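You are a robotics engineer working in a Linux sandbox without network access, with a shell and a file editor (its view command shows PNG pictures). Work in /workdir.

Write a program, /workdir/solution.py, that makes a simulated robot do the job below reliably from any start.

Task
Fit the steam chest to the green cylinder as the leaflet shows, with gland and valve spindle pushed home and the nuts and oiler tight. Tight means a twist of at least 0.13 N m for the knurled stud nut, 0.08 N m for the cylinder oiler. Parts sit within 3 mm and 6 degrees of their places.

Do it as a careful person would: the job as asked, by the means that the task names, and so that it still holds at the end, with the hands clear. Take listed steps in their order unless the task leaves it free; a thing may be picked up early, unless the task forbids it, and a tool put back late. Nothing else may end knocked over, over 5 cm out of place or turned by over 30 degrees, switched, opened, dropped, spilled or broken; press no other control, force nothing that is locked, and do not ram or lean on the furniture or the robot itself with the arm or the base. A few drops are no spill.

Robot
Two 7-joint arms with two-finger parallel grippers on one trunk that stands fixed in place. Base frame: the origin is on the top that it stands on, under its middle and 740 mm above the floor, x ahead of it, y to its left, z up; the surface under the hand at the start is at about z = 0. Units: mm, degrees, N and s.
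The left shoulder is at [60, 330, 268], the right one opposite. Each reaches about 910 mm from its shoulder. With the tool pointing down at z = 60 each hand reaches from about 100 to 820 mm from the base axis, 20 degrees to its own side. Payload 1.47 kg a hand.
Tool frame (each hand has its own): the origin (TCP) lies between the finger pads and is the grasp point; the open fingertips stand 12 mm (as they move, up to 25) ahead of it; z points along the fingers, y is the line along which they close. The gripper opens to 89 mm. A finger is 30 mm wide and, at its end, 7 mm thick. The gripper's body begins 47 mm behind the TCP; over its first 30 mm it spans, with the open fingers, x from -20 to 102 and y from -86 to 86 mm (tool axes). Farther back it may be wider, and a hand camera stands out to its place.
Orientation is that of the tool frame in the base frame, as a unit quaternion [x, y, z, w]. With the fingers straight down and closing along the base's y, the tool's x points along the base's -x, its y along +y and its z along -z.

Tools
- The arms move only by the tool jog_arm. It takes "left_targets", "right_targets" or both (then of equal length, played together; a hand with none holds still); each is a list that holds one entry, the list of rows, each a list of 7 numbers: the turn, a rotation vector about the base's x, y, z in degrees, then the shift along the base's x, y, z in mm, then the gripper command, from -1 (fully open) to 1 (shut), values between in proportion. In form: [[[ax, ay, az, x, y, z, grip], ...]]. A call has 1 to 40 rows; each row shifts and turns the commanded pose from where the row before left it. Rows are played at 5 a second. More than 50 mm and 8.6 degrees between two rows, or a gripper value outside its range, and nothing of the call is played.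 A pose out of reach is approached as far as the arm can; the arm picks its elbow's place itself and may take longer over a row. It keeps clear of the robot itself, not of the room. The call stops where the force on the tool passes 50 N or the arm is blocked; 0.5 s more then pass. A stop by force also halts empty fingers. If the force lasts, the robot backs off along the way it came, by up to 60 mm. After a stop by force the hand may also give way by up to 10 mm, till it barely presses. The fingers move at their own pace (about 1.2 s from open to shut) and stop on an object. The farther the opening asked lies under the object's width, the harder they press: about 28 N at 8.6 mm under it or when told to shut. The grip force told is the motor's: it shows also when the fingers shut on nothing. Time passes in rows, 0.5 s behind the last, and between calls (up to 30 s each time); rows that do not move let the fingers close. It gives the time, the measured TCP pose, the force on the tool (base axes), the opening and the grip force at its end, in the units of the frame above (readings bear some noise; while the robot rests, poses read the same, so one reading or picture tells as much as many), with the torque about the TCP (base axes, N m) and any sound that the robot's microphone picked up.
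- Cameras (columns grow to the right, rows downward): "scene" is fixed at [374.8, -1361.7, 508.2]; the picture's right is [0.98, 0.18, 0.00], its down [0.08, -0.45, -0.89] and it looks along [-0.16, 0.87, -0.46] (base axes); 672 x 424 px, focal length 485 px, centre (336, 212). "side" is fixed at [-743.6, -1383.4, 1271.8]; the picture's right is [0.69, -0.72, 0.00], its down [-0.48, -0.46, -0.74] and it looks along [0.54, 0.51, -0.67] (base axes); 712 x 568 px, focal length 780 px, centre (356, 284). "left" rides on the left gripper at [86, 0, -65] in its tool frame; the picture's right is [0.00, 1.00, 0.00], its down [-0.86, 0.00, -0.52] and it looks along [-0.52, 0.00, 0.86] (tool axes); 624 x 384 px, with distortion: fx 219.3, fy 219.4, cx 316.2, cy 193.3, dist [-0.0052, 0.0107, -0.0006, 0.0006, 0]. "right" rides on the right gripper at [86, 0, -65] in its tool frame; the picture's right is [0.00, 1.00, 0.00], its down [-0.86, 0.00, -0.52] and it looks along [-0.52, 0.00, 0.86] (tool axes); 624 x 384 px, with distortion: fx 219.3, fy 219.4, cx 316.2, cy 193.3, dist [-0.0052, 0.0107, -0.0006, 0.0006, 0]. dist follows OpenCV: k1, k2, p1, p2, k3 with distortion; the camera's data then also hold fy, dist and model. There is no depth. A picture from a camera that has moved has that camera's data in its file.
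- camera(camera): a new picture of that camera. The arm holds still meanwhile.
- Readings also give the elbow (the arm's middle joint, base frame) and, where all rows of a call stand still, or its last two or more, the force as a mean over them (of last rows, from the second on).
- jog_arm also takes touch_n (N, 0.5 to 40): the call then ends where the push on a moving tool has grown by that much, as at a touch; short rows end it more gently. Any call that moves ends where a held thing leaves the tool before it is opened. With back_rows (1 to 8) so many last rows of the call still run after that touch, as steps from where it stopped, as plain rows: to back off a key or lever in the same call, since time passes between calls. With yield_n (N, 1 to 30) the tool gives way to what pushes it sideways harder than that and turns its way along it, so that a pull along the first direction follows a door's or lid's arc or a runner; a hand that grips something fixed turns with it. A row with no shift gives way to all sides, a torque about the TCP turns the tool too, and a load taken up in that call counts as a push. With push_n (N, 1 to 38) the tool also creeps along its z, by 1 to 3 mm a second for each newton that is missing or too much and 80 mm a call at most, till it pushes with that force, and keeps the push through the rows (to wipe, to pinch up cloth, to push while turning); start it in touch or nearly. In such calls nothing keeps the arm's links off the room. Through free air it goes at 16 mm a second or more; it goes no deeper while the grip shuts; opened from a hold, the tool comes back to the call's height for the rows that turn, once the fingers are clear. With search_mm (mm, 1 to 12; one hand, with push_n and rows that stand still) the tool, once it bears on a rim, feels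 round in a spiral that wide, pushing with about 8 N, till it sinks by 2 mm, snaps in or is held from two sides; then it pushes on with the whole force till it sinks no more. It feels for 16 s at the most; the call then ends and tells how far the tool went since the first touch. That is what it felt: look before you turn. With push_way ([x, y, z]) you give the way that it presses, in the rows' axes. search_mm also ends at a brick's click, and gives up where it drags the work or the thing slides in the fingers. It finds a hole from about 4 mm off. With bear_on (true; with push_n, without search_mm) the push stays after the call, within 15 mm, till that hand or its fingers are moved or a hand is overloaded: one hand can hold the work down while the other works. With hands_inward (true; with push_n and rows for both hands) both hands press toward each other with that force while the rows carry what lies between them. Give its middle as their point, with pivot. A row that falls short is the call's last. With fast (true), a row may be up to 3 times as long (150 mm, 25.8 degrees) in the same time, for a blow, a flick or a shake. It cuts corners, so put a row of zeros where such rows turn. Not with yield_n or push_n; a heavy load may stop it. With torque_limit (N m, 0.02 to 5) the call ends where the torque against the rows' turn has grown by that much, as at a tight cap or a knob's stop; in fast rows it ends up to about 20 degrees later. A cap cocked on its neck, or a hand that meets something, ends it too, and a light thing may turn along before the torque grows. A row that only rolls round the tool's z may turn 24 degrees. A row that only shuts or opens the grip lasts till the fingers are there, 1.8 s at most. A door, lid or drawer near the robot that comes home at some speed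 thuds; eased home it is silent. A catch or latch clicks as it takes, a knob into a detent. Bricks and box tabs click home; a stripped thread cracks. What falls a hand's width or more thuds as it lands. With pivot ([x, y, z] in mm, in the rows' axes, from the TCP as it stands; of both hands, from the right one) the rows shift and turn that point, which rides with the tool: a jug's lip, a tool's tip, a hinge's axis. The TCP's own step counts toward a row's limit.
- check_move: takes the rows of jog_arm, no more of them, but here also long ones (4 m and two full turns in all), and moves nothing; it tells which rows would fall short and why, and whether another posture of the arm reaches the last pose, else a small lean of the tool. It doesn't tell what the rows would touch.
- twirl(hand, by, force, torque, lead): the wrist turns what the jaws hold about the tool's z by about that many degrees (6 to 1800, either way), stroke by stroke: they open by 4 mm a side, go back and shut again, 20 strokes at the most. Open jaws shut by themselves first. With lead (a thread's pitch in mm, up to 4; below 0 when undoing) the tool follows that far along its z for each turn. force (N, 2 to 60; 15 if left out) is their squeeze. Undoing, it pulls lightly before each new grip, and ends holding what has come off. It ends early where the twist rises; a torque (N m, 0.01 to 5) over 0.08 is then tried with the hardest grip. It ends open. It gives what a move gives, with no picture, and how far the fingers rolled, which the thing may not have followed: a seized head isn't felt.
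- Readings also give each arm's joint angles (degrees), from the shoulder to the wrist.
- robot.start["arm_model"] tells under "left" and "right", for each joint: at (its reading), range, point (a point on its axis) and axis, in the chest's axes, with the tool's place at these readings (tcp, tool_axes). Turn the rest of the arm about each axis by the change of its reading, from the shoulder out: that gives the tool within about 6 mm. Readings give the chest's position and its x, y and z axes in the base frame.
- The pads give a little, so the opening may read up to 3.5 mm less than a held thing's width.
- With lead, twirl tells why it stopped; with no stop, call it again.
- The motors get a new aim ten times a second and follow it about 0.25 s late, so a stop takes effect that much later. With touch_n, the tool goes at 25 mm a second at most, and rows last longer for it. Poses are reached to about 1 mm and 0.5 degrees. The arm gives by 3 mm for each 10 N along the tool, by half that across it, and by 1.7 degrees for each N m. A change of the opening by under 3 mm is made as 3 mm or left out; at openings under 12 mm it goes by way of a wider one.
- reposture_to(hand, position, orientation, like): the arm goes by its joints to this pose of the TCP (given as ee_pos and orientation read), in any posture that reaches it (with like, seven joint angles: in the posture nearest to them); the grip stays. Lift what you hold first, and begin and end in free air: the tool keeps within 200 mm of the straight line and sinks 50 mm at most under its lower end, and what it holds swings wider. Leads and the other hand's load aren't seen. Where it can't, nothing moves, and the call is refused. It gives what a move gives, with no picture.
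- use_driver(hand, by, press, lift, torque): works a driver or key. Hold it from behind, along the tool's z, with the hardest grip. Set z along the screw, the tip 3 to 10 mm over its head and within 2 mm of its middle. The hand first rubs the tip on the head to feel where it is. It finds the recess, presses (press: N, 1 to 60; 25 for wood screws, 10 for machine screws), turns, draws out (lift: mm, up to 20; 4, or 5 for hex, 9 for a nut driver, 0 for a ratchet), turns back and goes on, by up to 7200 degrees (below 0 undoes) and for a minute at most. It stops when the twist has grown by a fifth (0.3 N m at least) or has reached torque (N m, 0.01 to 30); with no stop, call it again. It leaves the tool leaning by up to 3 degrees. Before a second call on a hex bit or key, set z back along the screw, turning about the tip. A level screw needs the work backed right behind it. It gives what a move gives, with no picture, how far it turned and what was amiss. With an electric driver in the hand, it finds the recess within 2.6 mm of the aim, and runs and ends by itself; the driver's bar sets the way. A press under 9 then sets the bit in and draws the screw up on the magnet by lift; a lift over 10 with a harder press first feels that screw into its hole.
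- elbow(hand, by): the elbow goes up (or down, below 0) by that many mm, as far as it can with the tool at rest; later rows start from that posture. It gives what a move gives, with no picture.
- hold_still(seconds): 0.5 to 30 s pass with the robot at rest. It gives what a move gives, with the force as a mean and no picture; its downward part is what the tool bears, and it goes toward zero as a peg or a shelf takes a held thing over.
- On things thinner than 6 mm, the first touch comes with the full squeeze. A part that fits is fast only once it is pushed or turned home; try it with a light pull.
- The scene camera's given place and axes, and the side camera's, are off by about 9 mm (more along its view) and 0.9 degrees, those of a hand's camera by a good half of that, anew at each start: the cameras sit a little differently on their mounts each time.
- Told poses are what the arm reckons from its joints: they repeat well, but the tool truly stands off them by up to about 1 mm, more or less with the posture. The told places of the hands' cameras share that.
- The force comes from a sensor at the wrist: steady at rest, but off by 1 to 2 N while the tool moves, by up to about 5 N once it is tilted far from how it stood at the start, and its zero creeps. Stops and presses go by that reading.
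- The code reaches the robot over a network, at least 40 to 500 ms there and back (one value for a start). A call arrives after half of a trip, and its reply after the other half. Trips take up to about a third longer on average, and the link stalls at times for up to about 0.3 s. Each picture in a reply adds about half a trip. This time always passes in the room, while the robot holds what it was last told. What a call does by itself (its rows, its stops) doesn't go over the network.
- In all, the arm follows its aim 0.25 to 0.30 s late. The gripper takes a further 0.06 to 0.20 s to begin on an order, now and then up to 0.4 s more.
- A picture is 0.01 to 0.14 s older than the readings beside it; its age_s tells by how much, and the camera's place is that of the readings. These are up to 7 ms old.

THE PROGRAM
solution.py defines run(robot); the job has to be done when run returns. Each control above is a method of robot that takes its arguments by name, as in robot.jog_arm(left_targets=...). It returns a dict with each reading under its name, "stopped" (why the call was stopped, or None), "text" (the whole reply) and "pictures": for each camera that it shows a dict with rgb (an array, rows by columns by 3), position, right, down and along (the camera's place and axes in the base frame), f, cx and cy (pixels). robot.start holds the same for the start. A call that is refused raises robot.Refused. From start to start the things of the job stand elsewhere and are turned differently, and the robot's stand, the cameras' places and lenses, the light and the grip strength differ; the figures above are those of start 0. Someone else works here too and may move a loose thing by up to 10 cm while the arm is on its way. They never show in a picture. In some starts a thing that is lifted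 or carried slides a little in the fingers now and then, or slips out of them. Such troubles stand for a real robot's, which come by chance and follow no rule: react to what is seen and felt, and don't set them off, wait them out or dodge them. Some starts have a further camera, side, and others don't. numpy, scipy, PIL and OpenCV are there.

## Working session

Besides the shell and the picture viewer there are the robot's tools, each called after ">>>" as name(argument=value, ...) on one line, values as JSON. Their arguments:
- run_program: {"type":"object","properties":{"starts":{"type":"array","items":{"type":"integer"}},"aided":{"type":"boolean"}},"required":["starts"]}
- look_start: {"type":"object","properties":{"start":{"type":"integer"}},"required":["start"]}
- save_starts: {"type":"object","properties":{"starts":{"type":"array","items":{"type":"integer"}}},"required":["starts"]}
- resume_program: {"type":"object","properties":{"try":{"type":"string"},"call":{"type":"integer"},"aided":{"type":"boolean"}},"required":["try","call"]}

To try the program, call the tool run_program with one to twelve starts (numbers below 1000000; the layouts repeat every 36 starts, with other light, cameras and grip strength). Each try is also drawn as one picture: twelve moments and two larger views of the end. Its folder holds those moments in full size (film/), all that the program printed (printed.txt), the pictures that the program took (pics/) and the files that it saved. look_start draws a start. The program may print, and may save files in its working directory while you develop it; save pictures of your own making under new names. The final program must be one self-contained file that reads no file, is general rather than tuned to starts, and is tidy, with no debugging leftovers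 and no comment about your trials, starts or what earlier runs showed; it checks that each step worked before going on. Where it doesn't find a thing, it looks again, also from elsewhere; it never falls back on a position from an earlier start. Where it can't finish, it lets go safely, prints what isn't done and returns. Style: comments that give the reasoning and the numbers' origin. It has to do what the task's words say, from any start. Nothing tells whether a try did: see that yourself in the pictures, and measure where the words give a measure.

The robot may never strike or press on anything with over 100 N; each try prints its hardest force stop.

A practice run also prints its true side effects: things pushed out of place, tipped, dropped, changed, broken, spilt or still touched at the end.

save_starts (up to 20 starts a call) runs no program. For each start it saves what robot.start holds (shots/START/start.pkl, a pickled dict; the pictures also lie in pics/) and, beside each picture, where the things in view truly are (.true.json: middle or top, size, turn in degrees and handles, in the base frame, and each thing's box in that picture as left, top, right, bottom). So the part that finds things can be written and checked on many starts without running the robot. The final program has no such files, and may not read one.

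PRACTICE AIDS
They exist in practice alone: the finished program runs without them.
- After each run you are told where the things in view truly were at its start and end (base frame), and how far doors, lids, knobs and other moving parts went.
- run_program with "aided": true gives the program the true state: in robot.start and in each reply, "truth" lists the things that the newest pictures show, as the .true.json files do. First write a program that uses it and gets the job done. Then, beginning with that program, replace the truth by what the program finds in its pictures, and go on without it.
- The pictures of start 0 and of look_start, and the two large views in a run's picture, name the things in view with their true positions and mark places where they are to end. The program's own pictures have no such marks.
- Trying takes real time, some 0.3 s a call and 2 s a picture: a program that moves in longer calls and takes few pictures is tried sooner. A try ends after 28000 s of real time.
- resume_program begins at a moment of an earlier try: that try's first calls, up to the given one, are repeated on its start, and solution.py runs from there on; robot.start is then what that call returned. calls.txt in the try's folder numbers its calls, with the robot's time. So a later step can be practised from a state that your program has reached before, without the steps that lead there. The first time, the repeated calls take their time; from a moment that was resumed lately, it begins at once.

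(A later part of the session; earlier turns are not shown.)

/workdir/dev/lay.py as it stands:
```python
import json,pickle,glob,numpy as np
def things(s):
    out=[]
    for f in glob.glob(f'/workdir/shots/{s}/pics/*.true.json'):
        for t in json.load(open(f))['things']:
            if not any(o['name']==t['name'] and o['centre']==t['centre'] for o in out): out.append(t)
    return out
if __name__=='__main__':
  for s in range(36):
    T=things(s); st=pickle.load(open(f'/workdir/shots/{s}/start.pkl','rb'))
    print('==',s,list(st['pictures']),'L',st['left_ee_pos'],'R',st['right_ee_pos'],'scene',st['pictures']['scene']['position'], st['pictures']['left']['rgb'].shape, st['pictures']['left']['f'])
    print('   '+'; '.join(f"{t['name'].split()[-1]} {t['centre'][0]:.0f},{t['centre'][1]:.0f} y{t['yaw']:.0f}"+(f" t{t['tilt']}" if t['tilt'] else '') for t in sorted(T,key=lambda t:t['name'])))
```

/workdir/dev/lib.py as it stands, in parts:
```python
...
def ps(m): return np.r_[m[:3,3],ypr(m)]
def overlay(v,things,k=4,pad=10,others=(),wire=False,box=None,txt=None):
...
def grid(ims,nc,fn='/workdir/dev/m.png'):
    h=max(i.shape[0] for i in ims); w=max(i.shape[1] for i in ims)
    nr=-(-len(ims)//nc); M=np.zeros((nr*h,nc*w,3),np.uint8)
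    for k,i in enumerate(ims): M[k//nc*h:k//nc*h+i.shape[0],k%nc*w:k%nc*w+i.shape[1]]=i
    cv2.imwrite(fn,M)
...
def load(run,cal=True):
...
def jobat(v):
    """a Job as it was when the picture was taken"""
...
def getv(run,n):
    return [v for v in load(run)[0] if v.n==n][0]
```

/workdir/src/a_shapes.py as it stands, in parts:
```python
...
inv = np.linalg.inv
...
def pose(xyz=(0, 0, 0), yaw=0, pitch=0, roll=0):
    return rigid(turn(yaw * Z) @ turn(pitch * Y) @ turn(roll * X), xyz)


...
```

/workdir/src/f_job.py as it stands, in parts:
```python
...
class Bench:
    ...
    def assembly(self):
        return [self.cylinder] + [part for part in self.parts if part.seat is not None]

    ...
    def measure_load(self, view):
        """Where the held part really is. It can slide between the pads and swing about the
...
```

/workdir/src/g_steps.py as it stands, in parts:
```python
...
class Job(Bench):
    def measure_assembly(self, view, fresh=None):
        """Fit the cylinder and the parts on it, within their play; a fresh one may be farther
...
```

```bash
cd /workdir; cat dev/q8.py; cat dev/u2.py; dev/L 044_start41 6 170 | head -50
```

```text
from lib import *
import lay
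class FR:
    def __init__(s,st): s.start=st
S={'gasket':any_yaw(pose(78*Z),180),'valve':any_yaw(pose(78*Z),180),'chest':[pose(80*Z)],'gland':[pose((48,0,93),roll=r) for r in range(0,360,60)],'spindle':[pose((62,0,93),roll=r) for r in range(0,360,60)],'cover':any_yaw(pose(108*Z),180),'nut':any_yaw(pose((40,21.5,116)),30),'oiler':any_yaw(pose(124*Z),30)}
for s in map(int,sys.argv[1:]):
    job=Job(FR(pickle.load(open(f'/workdir/shots/{s}/start.pkl','rb')))); T=[x for x in map(from_truth,lay.things(s)) if x]
    c=[t for t in T if t.kind=='cylinder']
    if not c: continue
    job.cylinder=c[0]; job.parts=[t for t in T if t.kind!='cylinder']; out=[]
    for p in job.parts: job.now_lies(p,p.pose)
    for a in job.arms: a.parked=True
    for kind in S:
        for p in job.loose(kind):
            t0=time.time(); goals=[(job.cylinder.pose@x,0) for x in S[kind]]; pl=next(plans(job.arms,p,goals,job.ground(p,True),kind in('nut','oiler')),None); tag=''
            if pl is None:
                got={}
                def fake(part,places,screwed=False): got['p']=next(plans(job.arms,part,places,job.ground(part,True)),None); got['c']=[c for a,c in places if got['p'] and a is got['p'].goal]; raise Setback
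                job.pick_up=fake
                try: job.rearrange(p,goals,kind in('nut','oiler'))
                except Setback: pass
                pl=got['p']; tag='RE%s'%got['c']
            if pl is None: out.append(f'{kind} NONE'); continue
            tip=apply(pl.grip,tip_reach(pl.width)*Z)
            out.append(f"{kind[:4]}{tag} {pl.arm.side[0]} l{attitude(p.pose@pl.grip)[1]:.0f}/{attitude(pl.goal@pl.grip)[1]:.0f} tip{tip.round().astype(int)} g{(pl.opening-pl.width)/2:.0f}"+(f" up{pl.lift:.1f}" if pl.lift else '')+(f" {time.time()-t0:.0f}s" if time.time()-t0>1 else ''))
            if kind in('gasket','valve','chest','gland','spindle','cover') and p is job.loose(kind)[-1]: p.seat=S[kind][0]; p.pose=job.cylinder.pose@p.seat
    print(s,'; '.join(out))
exec(open('/workdir/dev/lib.py').read())
cnt=collections.Counter()
for run in sorted(sum([glob.glob('runs/'+g) for g in sys.argv[1:]],[])):
    for v in load(run[5:])[0]:
        if not v.d.get('holding') or 'things' not in v.d: continue
        j=jobat(v); a=v.arm; h=a.holding; b=a.in_hand; cnt[h.kind]+=1
        try: j.measure_load(v)
        except Setback as e: print(run,v.n,e)
        d=difference(b,a.in_hand)
        if norm(d[0])>2 or norm(d[1])>3: print(run[5:],v.n,h.kind,'in hand',ps(b).round(1),'change',d[0].round(1),d[1].round(1),round(v.support(h,j.assembly()),2))
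print(cnt)
===== 6 the second gasket cpu 190 real 630
287 check right 12 right hand would fall short: row 11,12 (row 11: the arm would meet the other arm; short by 6.0 mm and 0.0 degrees; no clear posture reaches the last po
288 check right 8 right hand would fall short: row 7,8 (row 7: the arm would meet the robot's body; short by 9.0 mm and 0.0 degrees; no clear posture reaches the last pos
289 check right 20 right hand would fall short: row 17,19,20 (row 17: joint 7 at its end (1 is at the shoulder); short by 4.0 mm and 2.0 degrees; no clear posture reaches
291 578s r 22 [ 159.4 -690.4 299.3 119.8 0.2 -0. ] e [-0.6 -0.4 -0.7] F [-0.7,-0.2,-0.5] T [0.01,-0.1,0.01] w 88.8 J7 -8.3 
293 583s l 20 [207.4 308.5 90.4 -83.8 -20.3 0.4] e [-0.3 0.3 -1. ] F [0.1,0.0,-0.2] T [0.03,0.01,0.02] w 71.6 J7 121.7 
294 camera left
296 593s l 1 [208.4 306.8 90.9 -84. -20.3 0.2] e [ 0.3 -0.6 -0.5] F [0.1,0.3,-0.1] T [-0.03,0.01,0.02] w 71.6 J7 121.8 
297 597s l 14 {'touch_n': 6} [208.2 307.4 36.9 -83.5 -20.2 0. ] e [ 0.1 -0. 0.5] F [0.2,0.3,-0.1] T [-0.02,0.04,0.03] w 71.6 J7 159.7 
298 598s l 1 [208.1 307.4 36.9 -83.5 -20.2 0. ] e [-0. -0. 0.4] F [0.1,-0.1,0.2] T [0.04,0.04,0.03] w 58.0 J7 159.7 
299 600s l 3 [208.4 307.1 45.1 -83.6 -20.2 -0. ] e [ 0.3 -0.3 0.6] F [0.1,0.2,-0.4] T [-0.04,0.02,0.01] w 58.0 J7 158.6 
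300 601s l 3 [207.7 307.3 66.7 -83.5 -20.3 -0.1] e [-0.5 -0. 0.1] F [0.2,-0.1,-0.7] T [0.02,0.03,0.02] w 58.0 J7 156.3 
302 607s l 24 [401. 176. 46.2 150. -20. -0. ] e [ 0.6 -0.4 -0.2] F [-0.3,0.2,-0.4] T [0.02,-0.03,0.02] w 58.0 J7 53.6 
303 camera left
304 609s l 5 {'touch_n': 6} [400.3 176.6 25.4 150. -20. -0. ] e [-0.2 0.5 3.5] F [-3.1,1.2,6.0] T [0.28,0.04,0.13] w 58.0 J7 65.2 stopped in row 5: TOUCH
305 610s l 11 {'touch_n': 2} [400.4 176.5 25.5 150. -20. -0. ] e [-0.1 0.4 10.6] F [0.1,0.0,-0.1] T [0.04,0.03,0.02] w 58.0 J7 65.2 stopped in row 1: TOUCH
306 611s l 1 [400.4 176.5 25.5 150. -20. -0. ] e [0. 0. 0.] F [-0.1,0.1,0.3] T [0.02,0.0,0.03] w 70.0 J7 65.2 
307 612s l 3 [400.1 176.7 35. 150. -20. -0. ] e [-0.3 0.2 -0.5] F [-0.1,-0.2,0.2] T [0.06,0.0,0.04] w 70.0 J7 60.5 
308 614s l 3 [400.1 175.8 70.6 149.9 -20. -0. ] e [ 0. -0.9 0.6] F [-0.3,-0.2,-0.1] T [0.05,-0.04,0.05] w 70.0 J7 42.5 
 # SETBACK neither arm can get at the gasket
309 645s l 1 [400.4 176. 70.4 150. -20. -0. ] e [ 0.3 0.2 -0.2] F [-0.2,0.1,0.0] T [0.02,-0.03,0.02] w 82.0 J7 42.6 
310 646s l 3 [400.5 175.7 80.4 149.9 -20. -0. ] e [ 0.4 -0.1 -0.2] F [-0.1,0.3,0.1] T [-0.01,-0.02,0.01] w 82.0 J7 41.1 
311 647s l 3 [400.3 176.5 115.5 150. -20. -0. ] e [ 0.1 0.7 -0. ] F [-0.4,0.0,0.5] T [0.04,-0.04,0.03] w 82.0 J7 36.6 
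 # SETBACK neither arm can get at the gasket
312 678s l 1 [400.4 176.5 115.1 150. -20. -0. ] e [ 0.1 0. -0.4] F [-0.2,0.0,0.5] T [0.04,-0.01,0.01] w 88.8 J7 36.6 
313 680s l 3 [400.6 176.6 125.6 150. -20. -0. ] e [0.3 0.1 0.1] F [-0.3,0.0,0.4] T [0.05,-0.02,0.03] w 88.8 J7 35.4 
314 681s l 3 [400. 176.4 160.3 150. -20. -0. ] e [-0.4 -0.1 -0.2] F [-0.1,-0.1,0.2] T [0.04,0.0,0.03] w 88.8 J7 33.0 
 # SETBACK neither arm can get at the gasket
Traceback (most recent call last):
 File "solution.py",line 1984,in run
 try: f(*args); break
 ~^^^^^^^
 File "solution.py",line 1848,in fit
 plan,seat = self.fetch(step.kind,step.seats,screwed=step.twist > 0)
 ~~~~~~~~~~^^^^^^^^^^^^^^^^^^^^^^^^^^^^^^^^^^^^^^^^^^^^^^^
 File "solution.py",line 1707,in fetch
 self.rearrange(part,goals,screwed)
 ~~~~~~~~~~~~~~^^^^^^^^^^^^^^^^^^^^^^
 File "solution.py",line 1690,in rearrange
 raise Setback(f"neither arm can get at the {part.kind}")
<run_path>.Setback: neither arm can get at the gasket
```

```bash
cd /workdir; for r in 038_start20 038_start5 042_start20 042_start8 044_start5; do echo "--- $r"; grep -v "check\|camera" runs/$r/log.txt | grep -B5 "left the tool" | sed 's/jog_a //; s/, /,/g; s/  */ /g; s/ e \[[^]]*\]//; s/ F \[.*\] w/ w/; s/J7 [-0-9.]*//' | cut -c1-190; done
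```

```text
--- 038_start20
103 224s r 1 [155.7 134.1 83.6 114.2 -0.1 -0.2] w 72.2  ['head pan,tilt: [1.6,64.2]']
104 228s r 14 {'touch_n': 6} [155.9 134.3 29.1 114.2 -0.1 -0.1] w 72.2  ['head pan,tilt: [1.6,64.2]']
105 229s r 1 [155.8 134.3 29.2 114.1 -0.1 -0.1] w 58.1  ['head pan,tilt: [1.6,64.2]']
106 231s r 3 [155.8 133.7 36.3 114.2 -0.1 -0.1] w 58.1  ['head pan,tilt: [1.6,64.2]']
107 232s r 3 [155.4 133.9 59.8 114.2 -0.1 -0.2] w 58.1  ['head pan,tilt: [1.6,64.2]']
109 234s r 8 [197.8 112. 151.7 107. 0.3 -0. ] w 48.1  stopped in row 4 (right hand): the held thing left the tool; the commanded pose is now the measured ['head pan,tilt: [1.6,64.2]']
--- 038_start5
52 119s l 1 [302.3 317.6 93.5 -83.8 0.2 -0. ] w 72.1  
53 122s l 14 {'touch_n': 6} [302.7 318. 38.3 -83.8 0.1 -0.1] w 72.1  
54 124s l 1 [302.9 318. 38.5 -83.8 0.2 -0. ] w 58.0  
55 126s l 3 [303.4 317.8 46.5 -83.8 0.2 -0. ] w 58.0  
56 127s l 3 [302.9 317.8 68.5 -83.8 0.2 -0. ] w 58.0  
58 129s l 27 [ 316.5 286.8 68.8 -106.3 -0.3 0. ] w 47.9  stopped in row 5 (left hand): the held thing left the tool; the commanded pose is now the measured o 
--- 042_start20
54 124s l 1 [362.4 335.9 38.7 -98.3 0.1 -0.1] w 58.1  ['head pan,tilt: [1.6,64.2]']
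55 126s l 3 [363. 335.6 47.2 -98.4 0.2 0. ] w 58.1  ['head pan,tilt: [1.6,64.2]']
56 127s l 3 [362. 335.6 68.6 -98.3 0.1 -0.1] w 58.1  ['head pan,tilt: [1.6,64.2]']
58 134s l 24 [295.5 59.7 160.8 90.4 -0.2 0. ] w 58.1  ['head pan,tilt: [1.6,64.2]']
 # assembly [295.84 16.15 -0.14 -89.7 0.04 0.05] [0.86]
60 135s l 3 [296.6 15.7 160.9 90.4 0. 0.2] w 48.1  stopped in row 3 (left hand): the held thing left the tool; the commanded pose is now the measured o ['head pan,tilt: [1.6,64.2]']
--
199 447s l 1 [457.3 321.1 92.9 -98.3 0. -0.2] w 65.9  ['head pan,tilt: [1.6,64.2]']
200 450s l 14 {'touch_n': 6} [456.6 321.1 38.8 -98.3 0. -0.2] w 65.9  ['head pan,tilt: [1.6,64.2]']
201 452s l 1 [456.8 321.2 38.9 -98.3 -0.1 -0.1] w 58.1  ['head pan,tilt: [1.6,64.2]']
202 453s l 3 [456.8 321.2 47.2 -98.3 -0.1 -0.1] w 58.1  ['head pan,tilt: [1.6,64.2]']
203 455s l 3 [456.4 320.7 68.6 -98.3 0. -0.2] w 58.1  ['head pan,tilt: [1.6,64.2]']
205 458s l 24 [ 400.8 230.3 69. -158. -0.2 -0.1] w 48.1  stopped in row 9 (left hand): the held thing left the tool; the commanded pose is now the measured o ['head pan,tilt: [1.6,64.2]']
--- 042_start8
200 371s l 1 [369.6 256.9 92.7 -79.4 -0. -0.2] w 72.0  
201 374s l 14 {'touch_n': 6} [369.4 257. 38.7 -79.4 -0. -0.2] w 72.0  
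202 376s l 1 [369.4 256. 38.5 -79.4 -0. -0.2] w 58.0  
203 378s l 3 [370.1 255.8 45.9 -79.4 0.1 -0.1] w 58.0  
204 379s l 3 [370.2 256.1 68.4 -79.4 0.1 -0.1] w 58.0  
206 381s l 26 [ 352.9 212.3 68. -121.7 0. -0.2] w 48.0  stopped in row 6 (left hand): the held thing left the tool; the commanded pose is now the measured o 
--- 044_start5
127 240s l 1 [376.9 161.1 84.3 45.2 -0. 0.3] w 72.1  
128 244s l 14 {'touch_n': 6} [377.1 161.6 28.6 45.2 0. 0.4] w 72.1  
129 246s l 1 [377.1 161.6 28.9 45.2 -0. 0.3] w 58.0  
130 247s l 3 [376.3 162.3 36.3 45.2 -0. 0.3] w 58.0  
131 248s l 3 [376.6 161.7 59.2 45.2 -0. 0.3] w 58.0  
133 251s l 9 [332.8 107. 171.9 69.3 0.1 -0.1] w 47.9  stopped in row 6 (left hand): the held thing left the tool; the commanded pose is now the measured o ['heard: thud']
```

```bash
cd /workdir; cat > dev/w2.py <<'E'
# true places of the fitted things, whenever they change
import pickle,glob,sys,re
for run in sys.argv[1:]:
    steps={}
    last=None
    for l in open(f'/workdir/runs/{run}/log.txt'):
        m=re.match(r'===== (\d+)',l)
        if m: last=int(m[1])
        m=re.match(r'(\d+) camera',l)
        if m: steps[int(m[1])]=last
    prev={}; out=[]
    for f in sorted(glob.glob(f'/workdir/runs/{run}/v*.pkl')):
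        d=pickle.load(open(f,'rb')); n=int(f[-8:-4]); T=d['truth'] or []
        c=[t for t in T if t['name']=='green cylinder']
        if not c: continue
        c=c[0]; o=(c['centre'][0],c['centre'][1]+20)
        for t in T:
            k=t['name'].split()[-1]
            if k in('valve','gland','spindle','cylinder') and (k=='cylinder' or abs(t['centre'][0]-o[0])<6 and 85<t['centre'][2]<97):
                p=tuple(t['centre'][:2]) if k=='cylinder' else (t['centre'][0]-o[0],t['centre'][1]-o[1])
                if prev.get(k)!=p: out.append(f"s{steps.get(n)}/{n} {k[:3]}({p[0]:.0f},{p[1]:.0f})")
                prev[k]=p
    print(run,' '.join(out))
E
python dev/w2.py 044_start{1,5,41,44,56}
```

```text
044_start1 s0/5 cyl(296,96) s2/104 val(-1,2) s2/120 val(0,0) s2/136 val(0,-1) s4/185 gla(-1,-65) s4/206 gla(-1,-50) s5/224 spi(1,-132) s5/242 gla(1,-49) s5/242 spi(1,-22) s6/275 val(1,-1) s6/275 spi(1,-23) s7/306 val(0,-1) s8/404 val(1,-2) s8/404 gla(1,-50) s8/404 cyl(296,97) s9/436 val(0,-2) s9/436 gla(0,-50) s9/436 spi(0,-24) s9/436 cyl(297,97) s10/514 val(1,-2) s10/514 gla(1,-51) s10/514 spi(1,-24) s10/514 cyl(296,97) s11/593 val(1,-1) s12/683 val(0,-1) s12/683 gla(1,-50)
044_start5 s0/5 cyl(296,-4) s2/102 val(2,0) s2/119 val(0,-2) s4/198 gla(1,-69) s4/217 gla(1,-50) s5/235 spi(-2,-134) s5/253 gla(-1,-49) s5/253 spi(-1,-22) s6/296 gla(0,-49) s6/296 spi(0,-22) s7/324 spi(0,-23) s8/370 gla(0,-50) s8/516 spi(-1,-23) s9/544 val(-1,-2) s9/544 spi(-1,-24) s10/673 val(0,-2) s10/673 gla(0,-51) s10/673 spi(0,-24) s10/673 cyl(295,-4)
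044_start41 s0/5 cyl(296,-4) s2/98 val(1,-3) s2/114 val(0,-3) s2/130 val(0,-5) s4/238 gla(-1,-69) s4/254 gla(0,-50) s5/272 spi(-2,-132) s5/286 spi(0,-23)
044_start44 s0/5 cyl(296,-4) s2/103 val(1,2) s2/116 val(0,2) s2/131 val(-1,2) s3/171 val(0,2) s3/230 val(0,3) s3/243 cyl(296,-3) s3/280 val(0,2) s3/280 cyl(296,-2) s4/311 gla(1,-67) s4/327 gla(2,-51) s5/342 spi(1,-135) s5/356 val(1,2) s5/356 gla(2,-50) s5/356 spi(1,-23) s5/376 gla(1,-50) s7/422 gla(2,-50) s7/431 val(0,2) s7/431 gla(1,-50) s7/431 spi(0,-23) s7/431 cyl(297,-2) s7/440 val(-1,2) s7/440 spi(0,-24) s7/440 cyl(298,-1) s7/459 val(0,2) s7/480 spi(0,-23) s8/659 spi(0,-24) s9/687 gla(1,-51) s12/860 val(0,3) s12/860 gla(2,-50) s12/860 spi(1,-24) s12/860 cyl(298,-2)
044_start56 s0/5 cyl(296,-4) s2/102 val(-1,0) s4/148 gla(0,-67) s4/164 gla(1,-50) s5/183 spi(2,-136) s5/203 val(0,0) s5/203 spi(1,-23) s5/220 gla(1,-49) s5/238 gla(1,-50) s5/238 spi(0,-23) s6/267 spi(1,-23) s8/475 gla(0,-54) s8/475 spi(0,-29) s9/505 val(0,1) s9/505 gla(0,-55) s10/667 spi(0,-30) s11/695 gla(0,-56) s12/765 cyl(296,-5)
```

```bash
cd /workdir; dev/L 044_start56 4 175 | sed 's/ \[.head pan.*//' | awk '/===== 6/{exit} {print}' | sed -n '8,200p' | grep -v "camera\|^[0-9]* check" | sed 's/ e \[[^]]*\]//; s/J7 [-0-9.]*//; s/stopped in row//' | cut -c1-150
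```

```text
141 250s r 3 [ 317.1 -372.3 35. -154.7 -0.1 -0.2] F [0.1,-0.3,-0.3] T [0.04,0.02,0.0] w 22.8  
142 251s r 3 [ 316.7 -372.4 56.9 -154.7 -0.1 -0.2] F [-0.3,-0.1,-0.2] T [0.0,-0.04,0.0] w 22.8  
144 254s r 10 [294.6 -77.2 173. -89.8 0.1 -0.2] F [-0.2,-0.4,0.0] T [0.06,-0.03,0.0] w 22.8  
 # assembly [295.79 14.68 -0.15 -89.92 0. 0.05] [0.23,0.0,0.34,0.46]
146 255s r 1 [296.2 -68.6 172.3 -90. 0.1 0.2] F [-0.4,-0.2,-0.3] T [0.02,-0.06,0.0] w 22.8  
147 258s r 13 {'touch_n': 5} [296.4 -68.9 108.6 -90. 0. 0.3] F [-0.4,0.1,-0.3] T [-0.03,-0.05,0.0] w 22.8  
 # assembly [296.04 14.33 -0.62 -89.1 -0.03 0. ] [0.57,0.0,0.26,0.56]
149 259s r 1 [297.8 -68.5 108.9 -89.2 0. 0.3] F [-0.5,-0.1,-0.1] T [-0.01,-0.08,0.01] w 22.8  
150 260s r 1 {'touch_n': 5} [297.6 -68.6 108.8 -89.2 0. 0.3] F [-0.5,0.0,0.1] T [-0.03,-0.08,0.01] w 22.8  
151 262s r 17 {'touch_n': 3} [297.9 -63.1 108.6 -89.2 0. 0.3] F [-0.3,-0.9,-0.3] T [0.0,-0.05,-0.01] w 22.8   6: TOUCH
 # slide gland 12.6 [ 0.2 -0.9 -0.4 0.03 0.03 -0.02]
152 268s r 24 {'push_n': 3,'push_way': [-0.02,1.0,-0.0]} [297.6 -58.5 109.9 -89. 0.3 -0. ] F [-0.4,-0.2,0.0] T [0.02,-0.06,0.01] w 22.8  
153 269s r 13 {'touch_n': 3} [297.7 -53.3 109.8 -89. 0.2 -0. ] F [-0.8,0.0,0.2] T [0.04,-0.03,0.02] w 22.8   7: TOUCH
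 # slide gland 2.8 [-0.3 0. 0.1 0.07 0.05 0.01]
154 275s r 24 {'push_n': 3,'push_way': [-0.02,1.0,-0.0]} [297.4 -51.3 109.7 -89.2 0.4 0.2] F [-2.2,-3.7,2.3] T [-0.01,-0.01,0.03] w 22.8  
155 276s r 1 [297.3 -51.3 109.7 -89.4 0.4 0.2] F [-0.5,-3.0,1.3] T [-0.05,-0.06,0.0] w 22.8  
156 277s r 5 {'touch_n': 3} [297.3 -51.4 109.7 -89.2 0.3 0.3] F [-0.3,-1.2,0.2] T [0.01,-0.04,0.0] w 22.8   3: TOUCH
 # slide gland 1.0 [ 0.2 -1.2 0.1 0.04 0.04 -0.01]
157 279s r 6 {'push_n': 6,'push_way': [-0.02,1.0,-0.0]} [297.3 -51.3 109.7 -89.5 0.4 0.1] F [0.4,-5.4,1.6] T [-0.05,-0.09,-0.03] w 22.8  
158 280s r 1 [297.4 -51.5 109.6 -89. -0. -0.2] F [0.5,-3.3,0.3] T [-0.02,-0.08,-0.03] w 22.8  
 # eased 1.0 [ 1. -3.3 0.2 0.01 0. -0.04]
159 281s r 1 [297.3 -50.5 109.8 -89. -0. -0.2] F [-0.5,-0.3,0.2] T [0.05,-0.08,0.0] w 34.8  
160 282s r 3 [297. -50.8 119.7 -89. -0. -0.2] F [-0.3,-0.1,0.4] T [0.02,-0.04,0.0] w 34.8  
161 283s r 3 [297.2 -50.8 154.9 -89. -0. -0.2] F [-0.5,-0.5,-0.1] T [0.08,-0.08,0.0] w 34.8  
163 284s r 1 [297.2 -78.8 172.1 -89. -0.2 0. ] F [-0.1,-0.2,0.2] T [0.03,0.0,0.0] w 88.8  
 # assembly [296.38 14.62 -0.3 -89.4 -0.01 0. ] [0.5,0.0,0.36,0.78,0.88]
 # seated gland [ 0.06 1. -0.12] [ 0.27 0.85 -0.04] 0.88 0.5 [296.38 14.62 -0.3 -89.4 -0.01 0. ]
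===== 5 the valve spindle cpu 41 real 317
167 288s r 10 [ 261.3 -308.6 94. -123.9 10. 0.2] F [0.1,-0.2,0.2] T [0.03,0.02,-0.01] w 28.4  
170 290s r 1 [ 260.6 -309.8 94.1 -122.9 10. 0.1] F [-0.1,0.1,0.3] T [-0.01,-0.02,0.0] w 28.4  
171 293s r 14 {'touch_n': 6} [ 261. -308.7 39.3 -123. 10.1 0.1] F [-0.3,0.2,0.5] T [-0.03,-0.06,0.03] w 28.4  
172 295s r 1 [ 260.8 -308.7 39.3 -123. 10.1 0.1] F [-0.4,0.1,0.5] T [-0.02,-0.06,0.02] w 14.8  
173 296s r 3 [ 260.8 -309. 48.3 -123. 10. 0.2] F [-0.1,-0.1,0.5] T [0.02,-0.03,-0.01] w 14.8  
174 297s r 3 [ 260.9 -309.1 70. -123. 10.1 0.1] F [-0.3,-0.3,-0.3] T [0.03,-0.02,0.01] w 14.8  
176 300s r 11 [297.1 -77.5 179.9 -89.4 10. 0. ] F [0.1,0.0,-0.1] T [0.0,0.02,0.01] w 14.8  
 # assembly [296.73 14.42 -0.09 -89.51 0.01 -0.01] [0.63,0.0,0.3,1.0,0.61]
178 302s r 5 [ 298.2 -175. 179.3 -89.4 10.1 0.2] F [0.0,0.2,-0.1] T [-0.04,-0.01,0.0] w 14.8  
179 306s r 15 {'touch_n': 5} [ 298.2 -175.3 105.8 -89.5 10.3 0. ] F [-0.2,0.1,0.0] T [-0.03,-0.03,0.01] w 14.8  
180 306s r 1 [ 298.9 -174.2 106. -89.5 10.3 0.2] F [-0.1,0.1,0.0] T [-0.01,-0.01,0.01] w 14.8  
181 307s r 1 [ 298.8 -174.2 106. -89.5 10.3 0.2] F [-0.1,-0.1,-0.1] T [0.01,-0.02,0.01] w 14.8  
182 308s r 1 [ 297.8 -175.4 105.8 -89.5 10.1 0.2] F [-0.1,0.0,-0.1] T [0.0,-0.02,0.0] w 14.8  
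 # assembly [296.73 14.42 -0.09 -89.51 0. 0. ] [0.0,0.0,0.0,0.0,0.0]
184 309s r 1 [ 298.9 -172.1 106.5 -89.5 10.3 0.2] F [-0.1,-0.3,-0.2] T [0.03,-0.03,0.0] w 14.8  
185 310s r 1 {'touch_n': 5} [ 298.9 -172. 105.3 -90. 10.3 0.2] F [-0.3,0.0,0.1] T [0.01,-0.04,0.01] w 14.8  
186 311s r 1 [ 297.7 -172.5 105.3 -90. 10.3 0.2] F [-0.2,-0.1,0.1] T [0.01,-0.02,0.01] w 14.8  
187 312s r 1 [ 298.6 -172.1 105.1 -90. 10.3 0.2] F [-0.2,-0.1,0.1] T [0.01,-0.03,0.0] w 14.8  
188 320s r 40 {'touch_n': 3} [ 298.9 -124. 105.9 -89.9 10.2 0.2] F [-0.9,0.0,0.3] T [0.06,-0.04,0.07] w 14.8  
189 323s r 40 {'touch_n': 3} [ 298.8 -114.4 105.8 -89.8 10.2 0.1] F [-1.4,0.0,0.5] T [0.11,-0.07,0.09] w 14.8   9: TOUCH
190 324s r 1 [ 298.7 -114.6 105.7 -89.9 10.2 0.2] F [-1.4,0.1,0.6] T [0.09,-0.08,0.09] w 14.8  
 # slide spindle 52.7 [-1.2 0.2 0.5 0.08 -0.05 0.09]
191 329s r 24 {'push_n': 3,'push_way': [-0.01,1.0,-0.0]} [298.2 -91.6 105.4 -90. 10. 0.4] F [-0.6,-0.1,0.3] T [0.02,-0.05,0.02] w 14.8  
192 332s r 40 {'touch_n': 3} [298.3 -77.2 105.7 -89.9 9.9 0.3] F [-1.0,0.0,0.3] T [0.08,0.0,0.07] w 14.8   14: TOUCH
 # slide spindle 15.2 [-0.8 0.1 0.2 0.07 0.03 0.07]
193 338s r 24 {'push_n': 3,'push_way': [-0.01,1.0,-0.0]} [297.9 -62.1 106.2 -89.8 10.4 0.3] F [-2.3,-4.2,2.0] T [0.02,0.0,0.05] w 14.8  
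194 339s r 1 [297.7 -62.1 106.1 -89.9 10.3 0.4] F [-0.2,-3.5,0.9] T [0.01,-0.05,0.04] w 14.8  
195 340s r 15 {'touch_n': 3} [297.7 -62.2 106.1 -89.9 10.1 0.4] F [-0.3,-1.2,0.1] T [0.05,-0.03,0.0] w 14.8   3: TOUCH
 # slide spindle 0.3 [-0.1 -1.1 0. 0.04 0. 0. ]
196 342s r 6 {'push_n': 6,'push_way': [-0.01,1.0,-0.0]} [297.6 -62.1 105.9 -89.9 10.3 0.1] F [-0.9,-4.8,0.0] T [-0.08,-0.04,0.05] w 14.8  
197 342s r 1 [297.6 -62. 105.9 -89.8 10.5 0.1] F [-0.4,-3.5,1.0] T [0.02,-0.09,0.04] w 14.8  
 # eased 0.1 [-0.2 -3.4 0.9 0.01 -0.06 0.04]
198 344s r 1 [297.5 -60.8 106.1 -89.9 9.9 -0. ] F [-0.3,0.0,0.1] T [0.01,-0.04,0.01] w 26.4  
199 345s r 3 [297.8 -61.1 116.4 -89.9 9.9 -0. ] F [-0.1,0.0,-0.1] T [-0.01,-0.01,-0.01] w 26.4  
200 346s r 3 [297.7 -61.2 151.2 -89.9 9.7 -0. ] F [-0.2,-0.3,0.2] T [0.05,-0.03,0.0] w 26.4  
202 348s r 2 [297.4 -77.9 179.3 -89.3 10.2 0.3] F [-0.3,0.0,0.5] T [0.01,-0.03,0.01] w 88.8  
 # assembly [297.05 14.95 -0.09 -89.79 0.02 -0.01] [0.7,0.0,0.39,0.59,0.45,0.38]
 # seated spindle [-1.85 0.32 -0.43] [-0. 0.25 -0.6 ] 0.45 0.4 [297.05 14.95 -0.09 -89.79 0.02 -0.01]
205 350s r 1 [297.9 -62.1 161.7 -90.2 9.8 -0.2] F [-0.5,0.0,0.2] T [0.0,-0.07,0.01] w 28.8  
206 353s r 14 {'touch_n': 6} [298.1 -62.7 106.9 -90.2 9.8 -0.2] F [-0.3,0.2,0.1] T [-0.01,-0.04,0.0] w 28.8  
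207 354s r 1 [297.9 -62.9 106.4 -90.1 9.9 -0.2] F [-0.6,-0.3,0.2] T [0.01,-0.04,0.04] w 14.8  
208 356s r 5 {'touch_n': 8} [298. -67.8 107.3 -89.9 10. -0.3] F [-1.1,0.4,0.4] T [0.01,-0.01,0.09] w 14.8  
209 357s r 1 [297.8 -67. 107.1 -90.1 10. -0.2] F [-0.6,-0.1,0.2] T [-0.01,-0.04,0.04] w 14.8  
210 358s r 1 [297.7 -66.9 107. -90.1 10. -0.2] F [-0.4,0.3,0.2] T [-0.02,-0.02,0.04] w 14.8  
211 359s r 1 [297.2 -67.9 107. -90.1 10. -0.2] F [-0.6,0.0,-0.2] T [-0.03,-0.07,0.02] w 14.8  
212 360s r 5 {'touch_n': 3} [297.6 -62.5 107.5 -90.1 10.1 -0.2] F [-0.2,-0.4,0.0] T [0.02,-0.03,0.0] w 14.8  
 # slide spindle -2.2 [ 0.4 -0.4 0.2 0.05 0.04 -0.02]
213 362s r 6 {'push_n': 6,'push_way': [-0.0,1.0,0.0]} [297.5 -62.2 107.1 -90. 10.4 -0.3] F [-1.1,-4.2,0.3] T [-0.06,-0.07,0.04] w 14.8  
214 363s r 1 [297.4 -62.2 107. -89.7 10.4 0.1] F [-0.1,-2.8,0.5] T [-0.05,-0.12,0.0] w 14.8  
 # eased -2.4 [ 0.5 -2.8 0.7 -0.02 -0.05 -0.02]
215 364s r 1 [297.4 -61.1 107.3 -89.7 10.4 0.1] F [-0.5,-0.1,0.2] T [0.02,-0.06,0.01] w 26.4  
216 365s r 3 [297.1 -61.4 117.5 -89.7 10.4 0.1] F [-0.3,-0.1,0.1] T [0.03,-0.04,0.0] w 26.4  
217 367s r 3 [296.8 -61.1 152.6 -89.7 10.3 0.2] F [-0.1,-0.1,-0.1] T [0.02,-0.02,0.0] w 26.4  
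219 368s r 2 [297.9 -76. 179.9 -89.6 10.2 -0.2] F [-0.4,-0.3,0.0] T [0.05,-0.06,0.01] w 88.8  
 # assembly [297.05 14.56 -0.12 -89.93 0.03 -0. ] [0.58,0.0,0.38,0.59,0.53,0.46]
 # seated spindle [-2.3 1.05 -0.29] [0. 0.89 0.53] 0.53 0.42 [297.05 14.56 -0.12 -89.93 0.03 -0. ]
222 370s r 2 [297.3 -61.3 161.7 -89.7 8.9 -0.2] F [-0.3,-0.1,0.3] T [0.01,-0.04,0.01] w 37.6  
223 373s r 14 {'touch_n': 6} [297.6 -61.6 107.1 -89.7 9.1 -0. ] F [-0.2,0.1,0.3] T [0.0,-0.03,0.01] w 28.8  
224 374s r 1 [297.4 -61.9 106.7 -89.7 9.1 -0. ] F [-0.4,-0.3,0.4] T [0.02,-0.05,0.01] w 14.8  
225 376s r 6 {'touch_n': 8} [296.2 -67.4 107.7 -90.1 9.8 0.1] F [-0.3,0.0,-0.1] T [-0.02,-0.04,0.0] w 14.8  
226 377s r 1 [296. -65.8 107.5 -90.3 9.8 0.1] F [-0.1,0.0,0.1] T [-0.01,-0.03,0.0] w 14.8  
227 378s r 1 [296.2 -66.7 107.4 -90.2 9.8 -0.1] F [-0.3,-0.1,0.1] T [0.03,-0.03,0.01] w 14.8  
228 379s r 1 [296.4 -67.8 107.3 -90.2 9.8 -0.1] F [-0.4,0.2,0.4] T [0.01,-0.02,0.01] w 14.8  
229 380s r 1 [296.4 -67.8 107.3 -90.2 9.8 -0.1] F [-0.4,-0.1,0.3] T [0.02,-0.04,0.01] w 14.8  
230 381s r 4 {'touch_n': 3} [296.3 -63. 107.4 -90.3 9.8 0.1] F [0.0,-0.1,0.2] T [0.01,-0.01,-0.01] w 14.8  
 # slide spindle -2.1 [ 0.4 0. -0.1 -0.01 0.03 -0.02]
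231 383s r 6 {'push_n': 6,'push_way': [-0.0,1.0,0.0]} [296.6 -61.2 107.3 -90.2 10.1 0. ] F [0.5,-4.2,0.2] T [-0.08,-0.06,0.02] w 14.8  
232 384s r 1 [296.6 -61.2 107.2 -90.3 10.1 -0.1] F [0.0,-3.0,0.8] T [-0.03,-0.03,0.02] w 14.8  
 # eased -3.9 [ 0.4 -2.9 0.5 -0.05 0.01 0.01]
233 385s r 1 [296.4 -60.3 108.3 -89.8 10.1 -0. ] F [-0.4,0.1,-0.1] T [-0.02,-0.06,0.02] w 26.4  
234 386s r 3 [296.1 -60.4 117.5 -89.8 10.1 -0. ] F [-0.1,0.1,0.2] T [-0.01,-0.02,0.01] w 26.4  
235 387s r 3 [295.4 -60.4 153.1 -89.8 10.1 -0. ] F [-0.5,-0.1,0.1] T [0.02,-0.07,0.01] w 26.4  
237 389s r 2 [297.2 -76. 179.8 -90.1 9.9 0.2] F [-0.4,0.1,-0.2] T [-0.01,-0.05,0.01] w 88.8  
 # assembly [296.9 14.52 -0.1 -89.84 0. -0.01] [0.63,0.0,0.37,0.59,0.63,0.42]
 # seated spindle [-1.47 0.17 -0.41] [ 0. -0.18 -0.91] 0.63 0.42 [296.9 14.52 -0.1 -89.84 0. -0.01]
```

```bash
cd /workdir; dev/L 044_start41 2 175 | sed 's/ \[.head pan.*//' | awk '/===== 3/{exit} {print}' | grep  "camera\|#\|touch_n" | sed 's/ e \[[^]]*\]//; s/J7 [-0-9.]*//; s/stopped in row//; s/ T \[[^]]*\]//' | cut -c1-130; cat > dev/w3.py <<'E'
exec(open('/workdir/dev/lib.py').read())
run=sys.argv[1]; V=load(run)[0]; ims=[]
for n in map(int,sys.argv[2:]):
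    v=[v for v in V if v.n==n][0]; j=jobat(v); a=v.arm
    if a.holding: j.measure_load(v)
    fresh=None if a.holding else j.assembly()[-1]
    j.measure_assembly(v,fresh)
    T=[t for t in v.truth if t.kind in('cylinder','valve')]
    print(n,[(t.kind,ps(t.pose).round(1)) for t in T],ps(j.cylinder.pose))
    ims.append(overlay(v,j.assembly()+[a.holding]*bool(a.holding),k=None,txt=str(n)))
grid(ims,2)
E
python dev/w3.py 044_start41 88 98 114 130
```

```text
80 camera left
83 159s l 14 {'touch_n': 6} [187.9 188.9 31.5 127.8 10. 0. ] F [-0.1,0.1,0.1] w 41.6  
89 camera left
 # assembly [296.62 15.38 -0.14 -90.19 0. 0.04] [0.75,0.98]
91 170s l 11 {'touch_n': 5} [296.3 9.5 117.3 89.7 10.1 0.2] F [-0.3,-0.2,-1.2] w 28.4  
92 173s l 9 {'touch_n': 3} [296.2 9.4 109.6 89.7 10. 0.1] F [-0.1,-0.1,0.0] w 28.4   9: TOUCH
 # slide valve 0.3 [ 0.2 0.1 1.2 -0.04 0. 0.01]
98 camera left
 # assembly [296.49 15.26 0.08 -90.18 0.01 0.05] [0.67,0.93,0.63]
 # seated valve [0.37 0.87 0.34] [0.54 0. 0.54] 0.63 0.85 [296.49 15.26 0.08 -90.18 0.01 0.05]
101 184s l 14 {'touch_n': 6} [296.4 11.9 110.6 90.5 10.1 -0.5] F [-0.1,-0.1,0.3] w 42.0  
103 186s l 3 {'touch_n': 8} [295.7 11.3 113. 89.9 10.1 -0.5] F [-0.4,-0.3,-0.9] w 28.4  
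108 192s l 4 {'touch_n': 3} [295.8 11.6 110.8 89.9 10.1 0. ] F [-0.4,0.0,0.6] w 28.4   4: TOUCH
 # slide valve 1.2 [-0.3 0.5 1.8 -0.03 -0.02 0. ]
114 camera left
 # assembly [296.27 15.21 -0.08 -90.19 0.03 0.03] [0.75,0.96,0.62]
 # seated valve [-1.33 0.24 0.44] [-0.17 -0.4 0. ] 0.62 0.76 [296.27 15.21 -0.08 -90.19 0.03 0.03]
117 203s l 14 {'touch_n': 6} [296. 13.6 109.4 89.7 9.9 0.3] F [-0.2,-0.2,0.3] w 41.6  
119 206s l 4 {'touch_n': 8} [295. 12.1 113.2 89.9 9.7 -0.3] F [-0.2,0.0,-0.9] w 28.4  
124 211s l 4 {'touch_n': 3} [295.3 11.9 111.1 89.9 9.7 -0.2] F [0.0,0.0,0.8] w 28.4   4: TOUCH
 # slide valve 1.7 [ 0.2 0. 1.7 -0.01 0.05 -0.01]
130 camera left
 # assembly [296.47 15.08 -0.14 -90.18 0.01 0.04] [0.77,0.99,0.66]
 # seated valve [-1.14 -0.26 0.22] [ 0.11 -0.19 -0.4 ] 0.66 0.71 [296.47 15.08 -0.14 -90.18 0.01 0.04]Traceback (most recent call last):
  File "/workdir/dev/w3.py", line 4, in <module>
    v=[v for v in V if v.n==n][0]; j=jobat(v); a=v.arm
      ~~~~~~~~~~~~~~~~~~~~~~~~^^^
IndexError: list index out of range
```

```bash
cd /workdir; python dev/w3.py 044_start41 89 98 114 130
```

```text
  # assembly [296.62  15.38  -0.14 -90.19   0.     0.04] [0.75, 0.98]
89 [('valve', array([297.,  49., 138.,  90.,   0.,   0.])), ('cylinder', array([296.,  15.,   0., -90.,   0.,   0.]))] [296.62  15.38  -0.14 -90.19   0.     0.04]
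  # assembly [296.48  15.24   0.09 -90.18   0.     0.04] [0.67, 0.94]
98 [('valve', array([297.,  13.,  78.,  90.,   0.,   0.])), ('cylinder', array([296.,  15.,   0., -90.,   0.,   0.]))] [296.48  15.24   0.09 -90.18   0.     0.04]
  # assembly [296.3   15.22  -0.15 -90.19   0.03   0.04] [0.74, 0.93]
114 [('valve', array([296.,  13.,  78.,  90.,   0.,   0.])), ('cylinder', array([296.,  15.,   0., -90.,   0.,   0.]))] [296.3   15.22  -0.15 -90.19   0.03   0.04]
  # assembly [296.46  15.07  -0.13 -90.18   0.01   0.03] [0.77, 1.0]
130 [('valve', array([296.,  11.,  78.,  90.,   0.,   0.])), ('cylinder', array([296.,  15.,   0., -90.,   0.,   0.]))] [296.46  15.07  -0.13 -90.18   0.01   0.03]
```

View /workdir/dev/m.png

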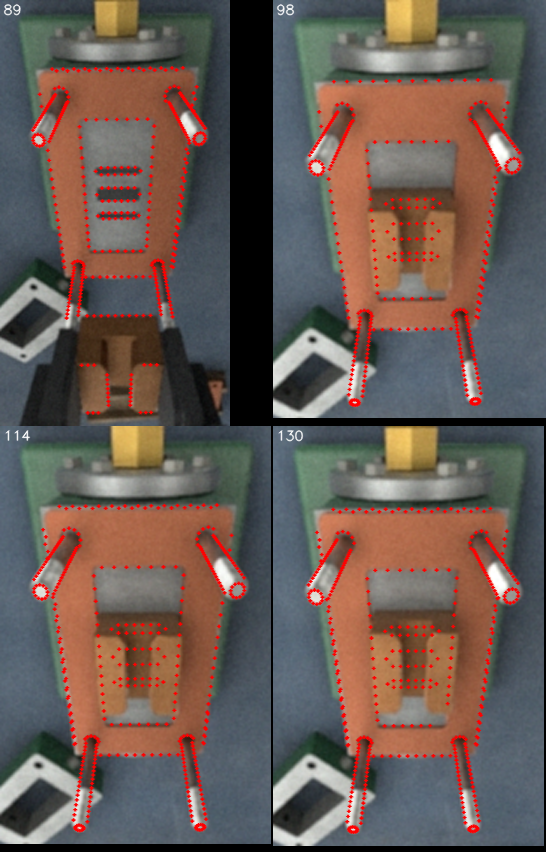

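```bash
cd /workdir; cat > dev/w3.py <<'E'
exec(open('/workdir/dev/lib.py').read())
ims=[]
for run,n in (('044_start41',98),('044_start41',130),('044_start44',131),('044_start41',89)):
    v=getv(run,n); j=jobat(v); a=v.arm
    j.measure_assembly(v)
    T=[t for t in v.truth if t.kind=='valve'][0]; C=[t for t in v.truth if t.kind=='cylinder'][0]
    T.pose=j.cylinder.pose@inv(C.pose)@T.pose
    if a.holding: j.measure_load(v); print(ps(a.holding.pose),ps(T.pose)); T=a.holding
    ims.append(overlay(v,[T],k=None,txt=str(n),pad=14))
grid(ims,2)
E
python dev/w3.py
```

```text
  # assembly [296.48  15.26   0.07 -90.18   0.01   0.04] [0.68, 0.94]
  # assembly [296.47  15.08  -0.15 -90.18   0.01   0.04] [0.77, 1.0]
  # assembly [295.62  17.27  -2.59 -89.61  -0.01  -0.03] [0.38, 0.38]
  # assembly [296.62  15.39  -0.14 -90.19   0.01   0.04] [0.75, 0.98]
[297.12  49.78 137.55  89.7   -0.22   0.23] [297.63  49.37 137.86  89.81  -0.01  -0.04]
```

View /workdir/dev/m.png

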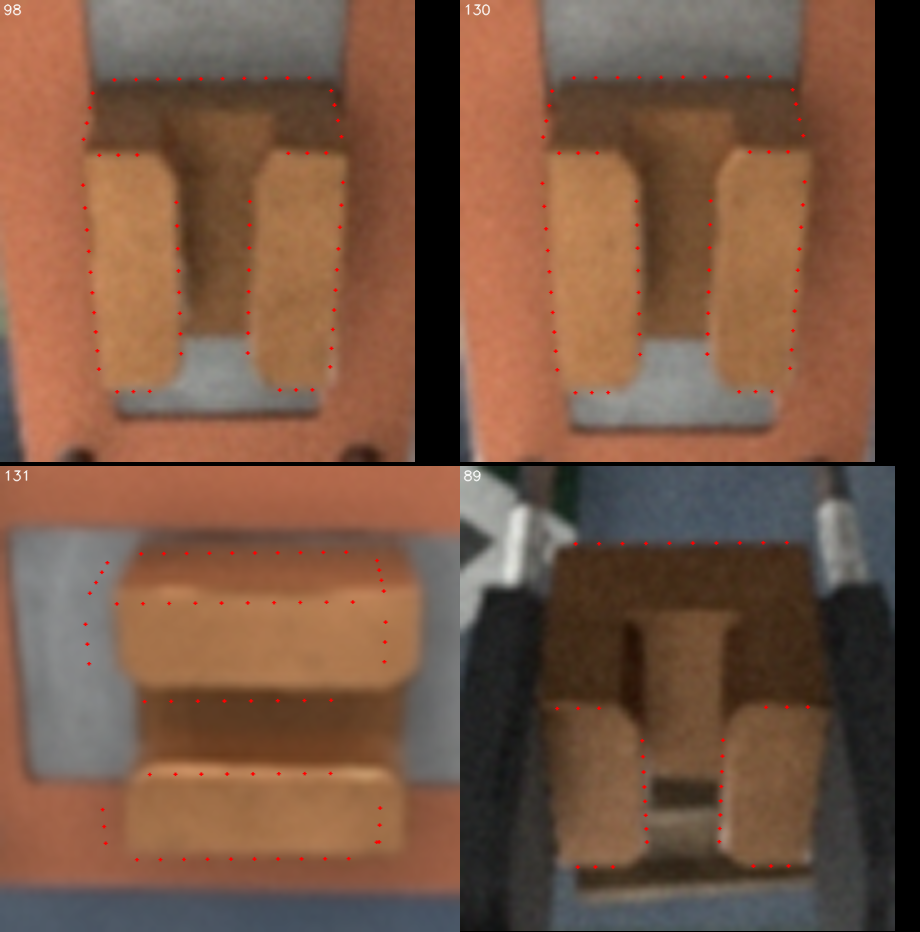

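```bash
cd /workdir; cat dev/x2.py; grep -h "#" runs/041_start8/log.txt | cut -c1-230 | head -30; cat dev/lay.py | head -30
```

```text
def exp(self):
    part=min(self.loose('gasket'), key=lambda p: norm(p.centre - self.cylinder.centre))
    spot=self.free_spots(part)[0]; goal=pose(spot,heading(part.pose[:,0]))
    plan=self.pick_up(part,[(moved(goal,20*Z),0)]); arm=plan.arm
    self.go(arm, moved(goal, 30 * Z) @ inv(arm.in_hand))
    for lean,push,op in ((0,2,57),(0,12,57),(0,25,56),(30,2,57),(30,10,56),(15,10,56),(45,10,56),(30,10,48)):
        if arm.holding:
            arm.move(moved(goal,-3*Z)@inv(arm.in_hand),step=2,touch_n=3,touching=True)
            self.let_go(arm)
        part.pose=goal
        def at(w):
            t=tool_pose(part.pose[:3,3],heading(part.pose[:,0]),lean)
            if angle_between(t[:3,0],arm.aim[:3,0])>90: t=tool_pose(part.pose[:3,3],heading(part.pose[:,0])+180,lean)
            P=apply(t,[(x,0,tip_reach(w)) for x in((-15,15) if lean else (0,))]); return moved(t,part.pose[:3,3]-P[P[:,2].argmin()])
        arm.opening=70; arm.move(moved(at(70),55*Z))
        note('seen',self.notice(arm.look(),part),ps(part.pose)); goal=part.pose
        arm.move(moved(at(70),6*Z),step=10); arm.grip(62)
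        arm.move(moved(at(62),-3*Z),step=1,touch_n=2,touching=True)
        z0=arm.tool[2,3]-at(62)[2,3]
        if push>2: arm.shift(-0.3*(push-5)*Z,touching=True,step=1.5)
        z00=arm.tool[2,3]-at(62)[2,3]; F0=arm.force
        arm.grip(op); arm.move(arm.aim,arm.aim,touching=True)
        w=arm.width; z1=arm.tool[2,3]-at(58)[2,3]; F=arm.force; ih=inv(arm.tool)@part.pose; g=arm.reply[arm.side+'_grasp_force']
        arm.shift(12*Z,step=2,touching=True); arm.shift(22*Z,step=8); arm.move(arm.aim,arm.aim)
        print((lean,push,op),'touch z %.1f %.1f F%.1f closed %.1f'%(z0,z00,F0[2],z1),w,g,F,'lifted',arm.width,arm.force,arm.reply[arm.side+'_grasp_force'])
        if arm.force[2]<-.35 and arm.reply[arm.side+'_grasp_force']>10:
            arm.holding,arm.in_hand=part,ih; self.measure_load(arm.look()); print('  in hand',ps(ih),ps(arm.in_hand))
Job.steps=lambda self:[None,('exp',exp,self)]
   # seen True [ 438.82 -284.54    0.    100.66    0.      0.  ]
   # seen True [ 438.63 -284.53    0.    100.62    0.      0.  ]
   # seen True [ 438.88 -284.28    0.    100.74    0.      0.  ]
   # seen True [ 440.61 -283.47    0.    101.21    0.      0.  ]
   # seen True [ 439.07 -284.34    0.    100.41    0.      0.  ]
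   # seen True [ 438.95 -284.45    0.    100.45    0.      0.  ]
   # seen True [ 438.88 -285.18    0.    100.06    0.      0.  ]
   # seen True [ 440.26 -284.44    0.     99.91    0.      0.  ]
import json,pickle,glob,numpy as np
def things(s):
    out=[]
    for f in glob.glob(f'/workdir/shots/{s}/pics/*.true.json'):
        for t in json.load(open(f))['things']:
            if not any(o['name']==t['name'] and o['centre']==t['centre'] for o in out): out.append(t)
    return out
if __name__=='__main__':
  for s in range(36):
    T=things(s); st=pickle.load(open(f'/workdir/shots/{s}/start.pkl','rb'))
    print('==',s,list(st['pictures']),'L',st['left_ee_pos'],'R',st['right_ee_pos'],'scene',st['pictures']['scene']['position'], st['pictures']['left']['rgb'].shape, st['pictures']['left']['f'])
    print('   '+'; '.join(f"{t['name'].split()[-1]} {t['centre'][0]:.0f},{t['centre'][1]:.0f} y{t['yaw']:.0f}"+(f" t{t['tilt']}" if t['tilt'] else '') for t in sorted(T,key=lambda t:t['name'])))
```

```bash
cd /workdir; cat runs/041_start8/printed.txt | cut -c1-200 | head -30; python - <<'E'
import cv2,numpy as np
im=cv2.imread('/workdir/start0/pics/000_scene.png'); print(im.shape)
E
ls runs/044_start5/film | head -20
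```

```text
(0, 2, 57) touch z 0.1 0.1 F0.7 closed 1.7 56.4 1.0 [-1.4 -0.4  6.6] lifted 56.0 [-0.1 -0.3  0. ] 0.0
(0, 12, 57) touch z 0.3 0.1 F5.9 closed 0.4 57.5 2.0 [-1.2 -0.5  8.3] lifted 56.8 [ 0.1 -0.1  0.1] 0.0
(0, 25, 56) touch z 0.3 -0.1 F19.7 closed 1.0 57.3 9.6 [-3.9  0.9 23.3] lifted 56.4 [-0.1 -0.1  0.1] 0.1
(30, 2, 57) touch z 0.1 0.1 F0.3 closed 0.2 58.0 3.7 [-0.1  0.5  2.7] lifted 58.0 [ 0.3  0.2 -0.9] 4.4
(30, 10, 56) touch z 0.2 0.2 F3.0 closed 0.5 58.0 17.4 [-1.6 -0.4  6.6] lifted 58.0 [-0.1 -0.3 -1.2] 17.1
  in hand [ 15.89  -1.    21.3   -0.18  30.05 179.93] [ 16.45  -0.48  21.45  -0.21  30.08 179.99]
(15, 10, 56) touch z 0.1 0.0 F2.8 closed 0.2 58.0 15.5 [-1.2  1.1  5.7] lifted 58.0 [-0.4  0.  -1. ] 15.8
  in hand [  15.4    -1.24   21.38    0.2    14.78 -179.94] [  16.49   -0.43   21.56   -0.05   14.82 -179.92]
(45, 10, 56) touch z 2.1 1.9 F2.5 closed 1.6 56.0 0.5 [-0.1  0.3  5. ] lifted 55.6 [ 0.4  0.  -0.1] 0.0
(30, 10, 48) touch z 0.2 0.2 F3.3 closed 0.1 58.0 25.1 [ 1.5 -0.4  5.8] lifted 58.0 [ 0.7 -0.3 -0.5] 25.0
  in hand [  15.73    1.09   20.93 -179.99  -30.13  179.97] [ 16.1   -0.47  21.59 180.   -30.13 179.94]
FAIL 1 exp Setback('the right arm finds no way') 258
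(424, 672, 3)
00_0s.png
01_47s.png
02_116s.png
03_170s.png
04_239s.png
05_385s.png
06_531s.png
07_812s.png
08_950s.png
09_1170s.png
10_1496s.png
11_1765s.png
```

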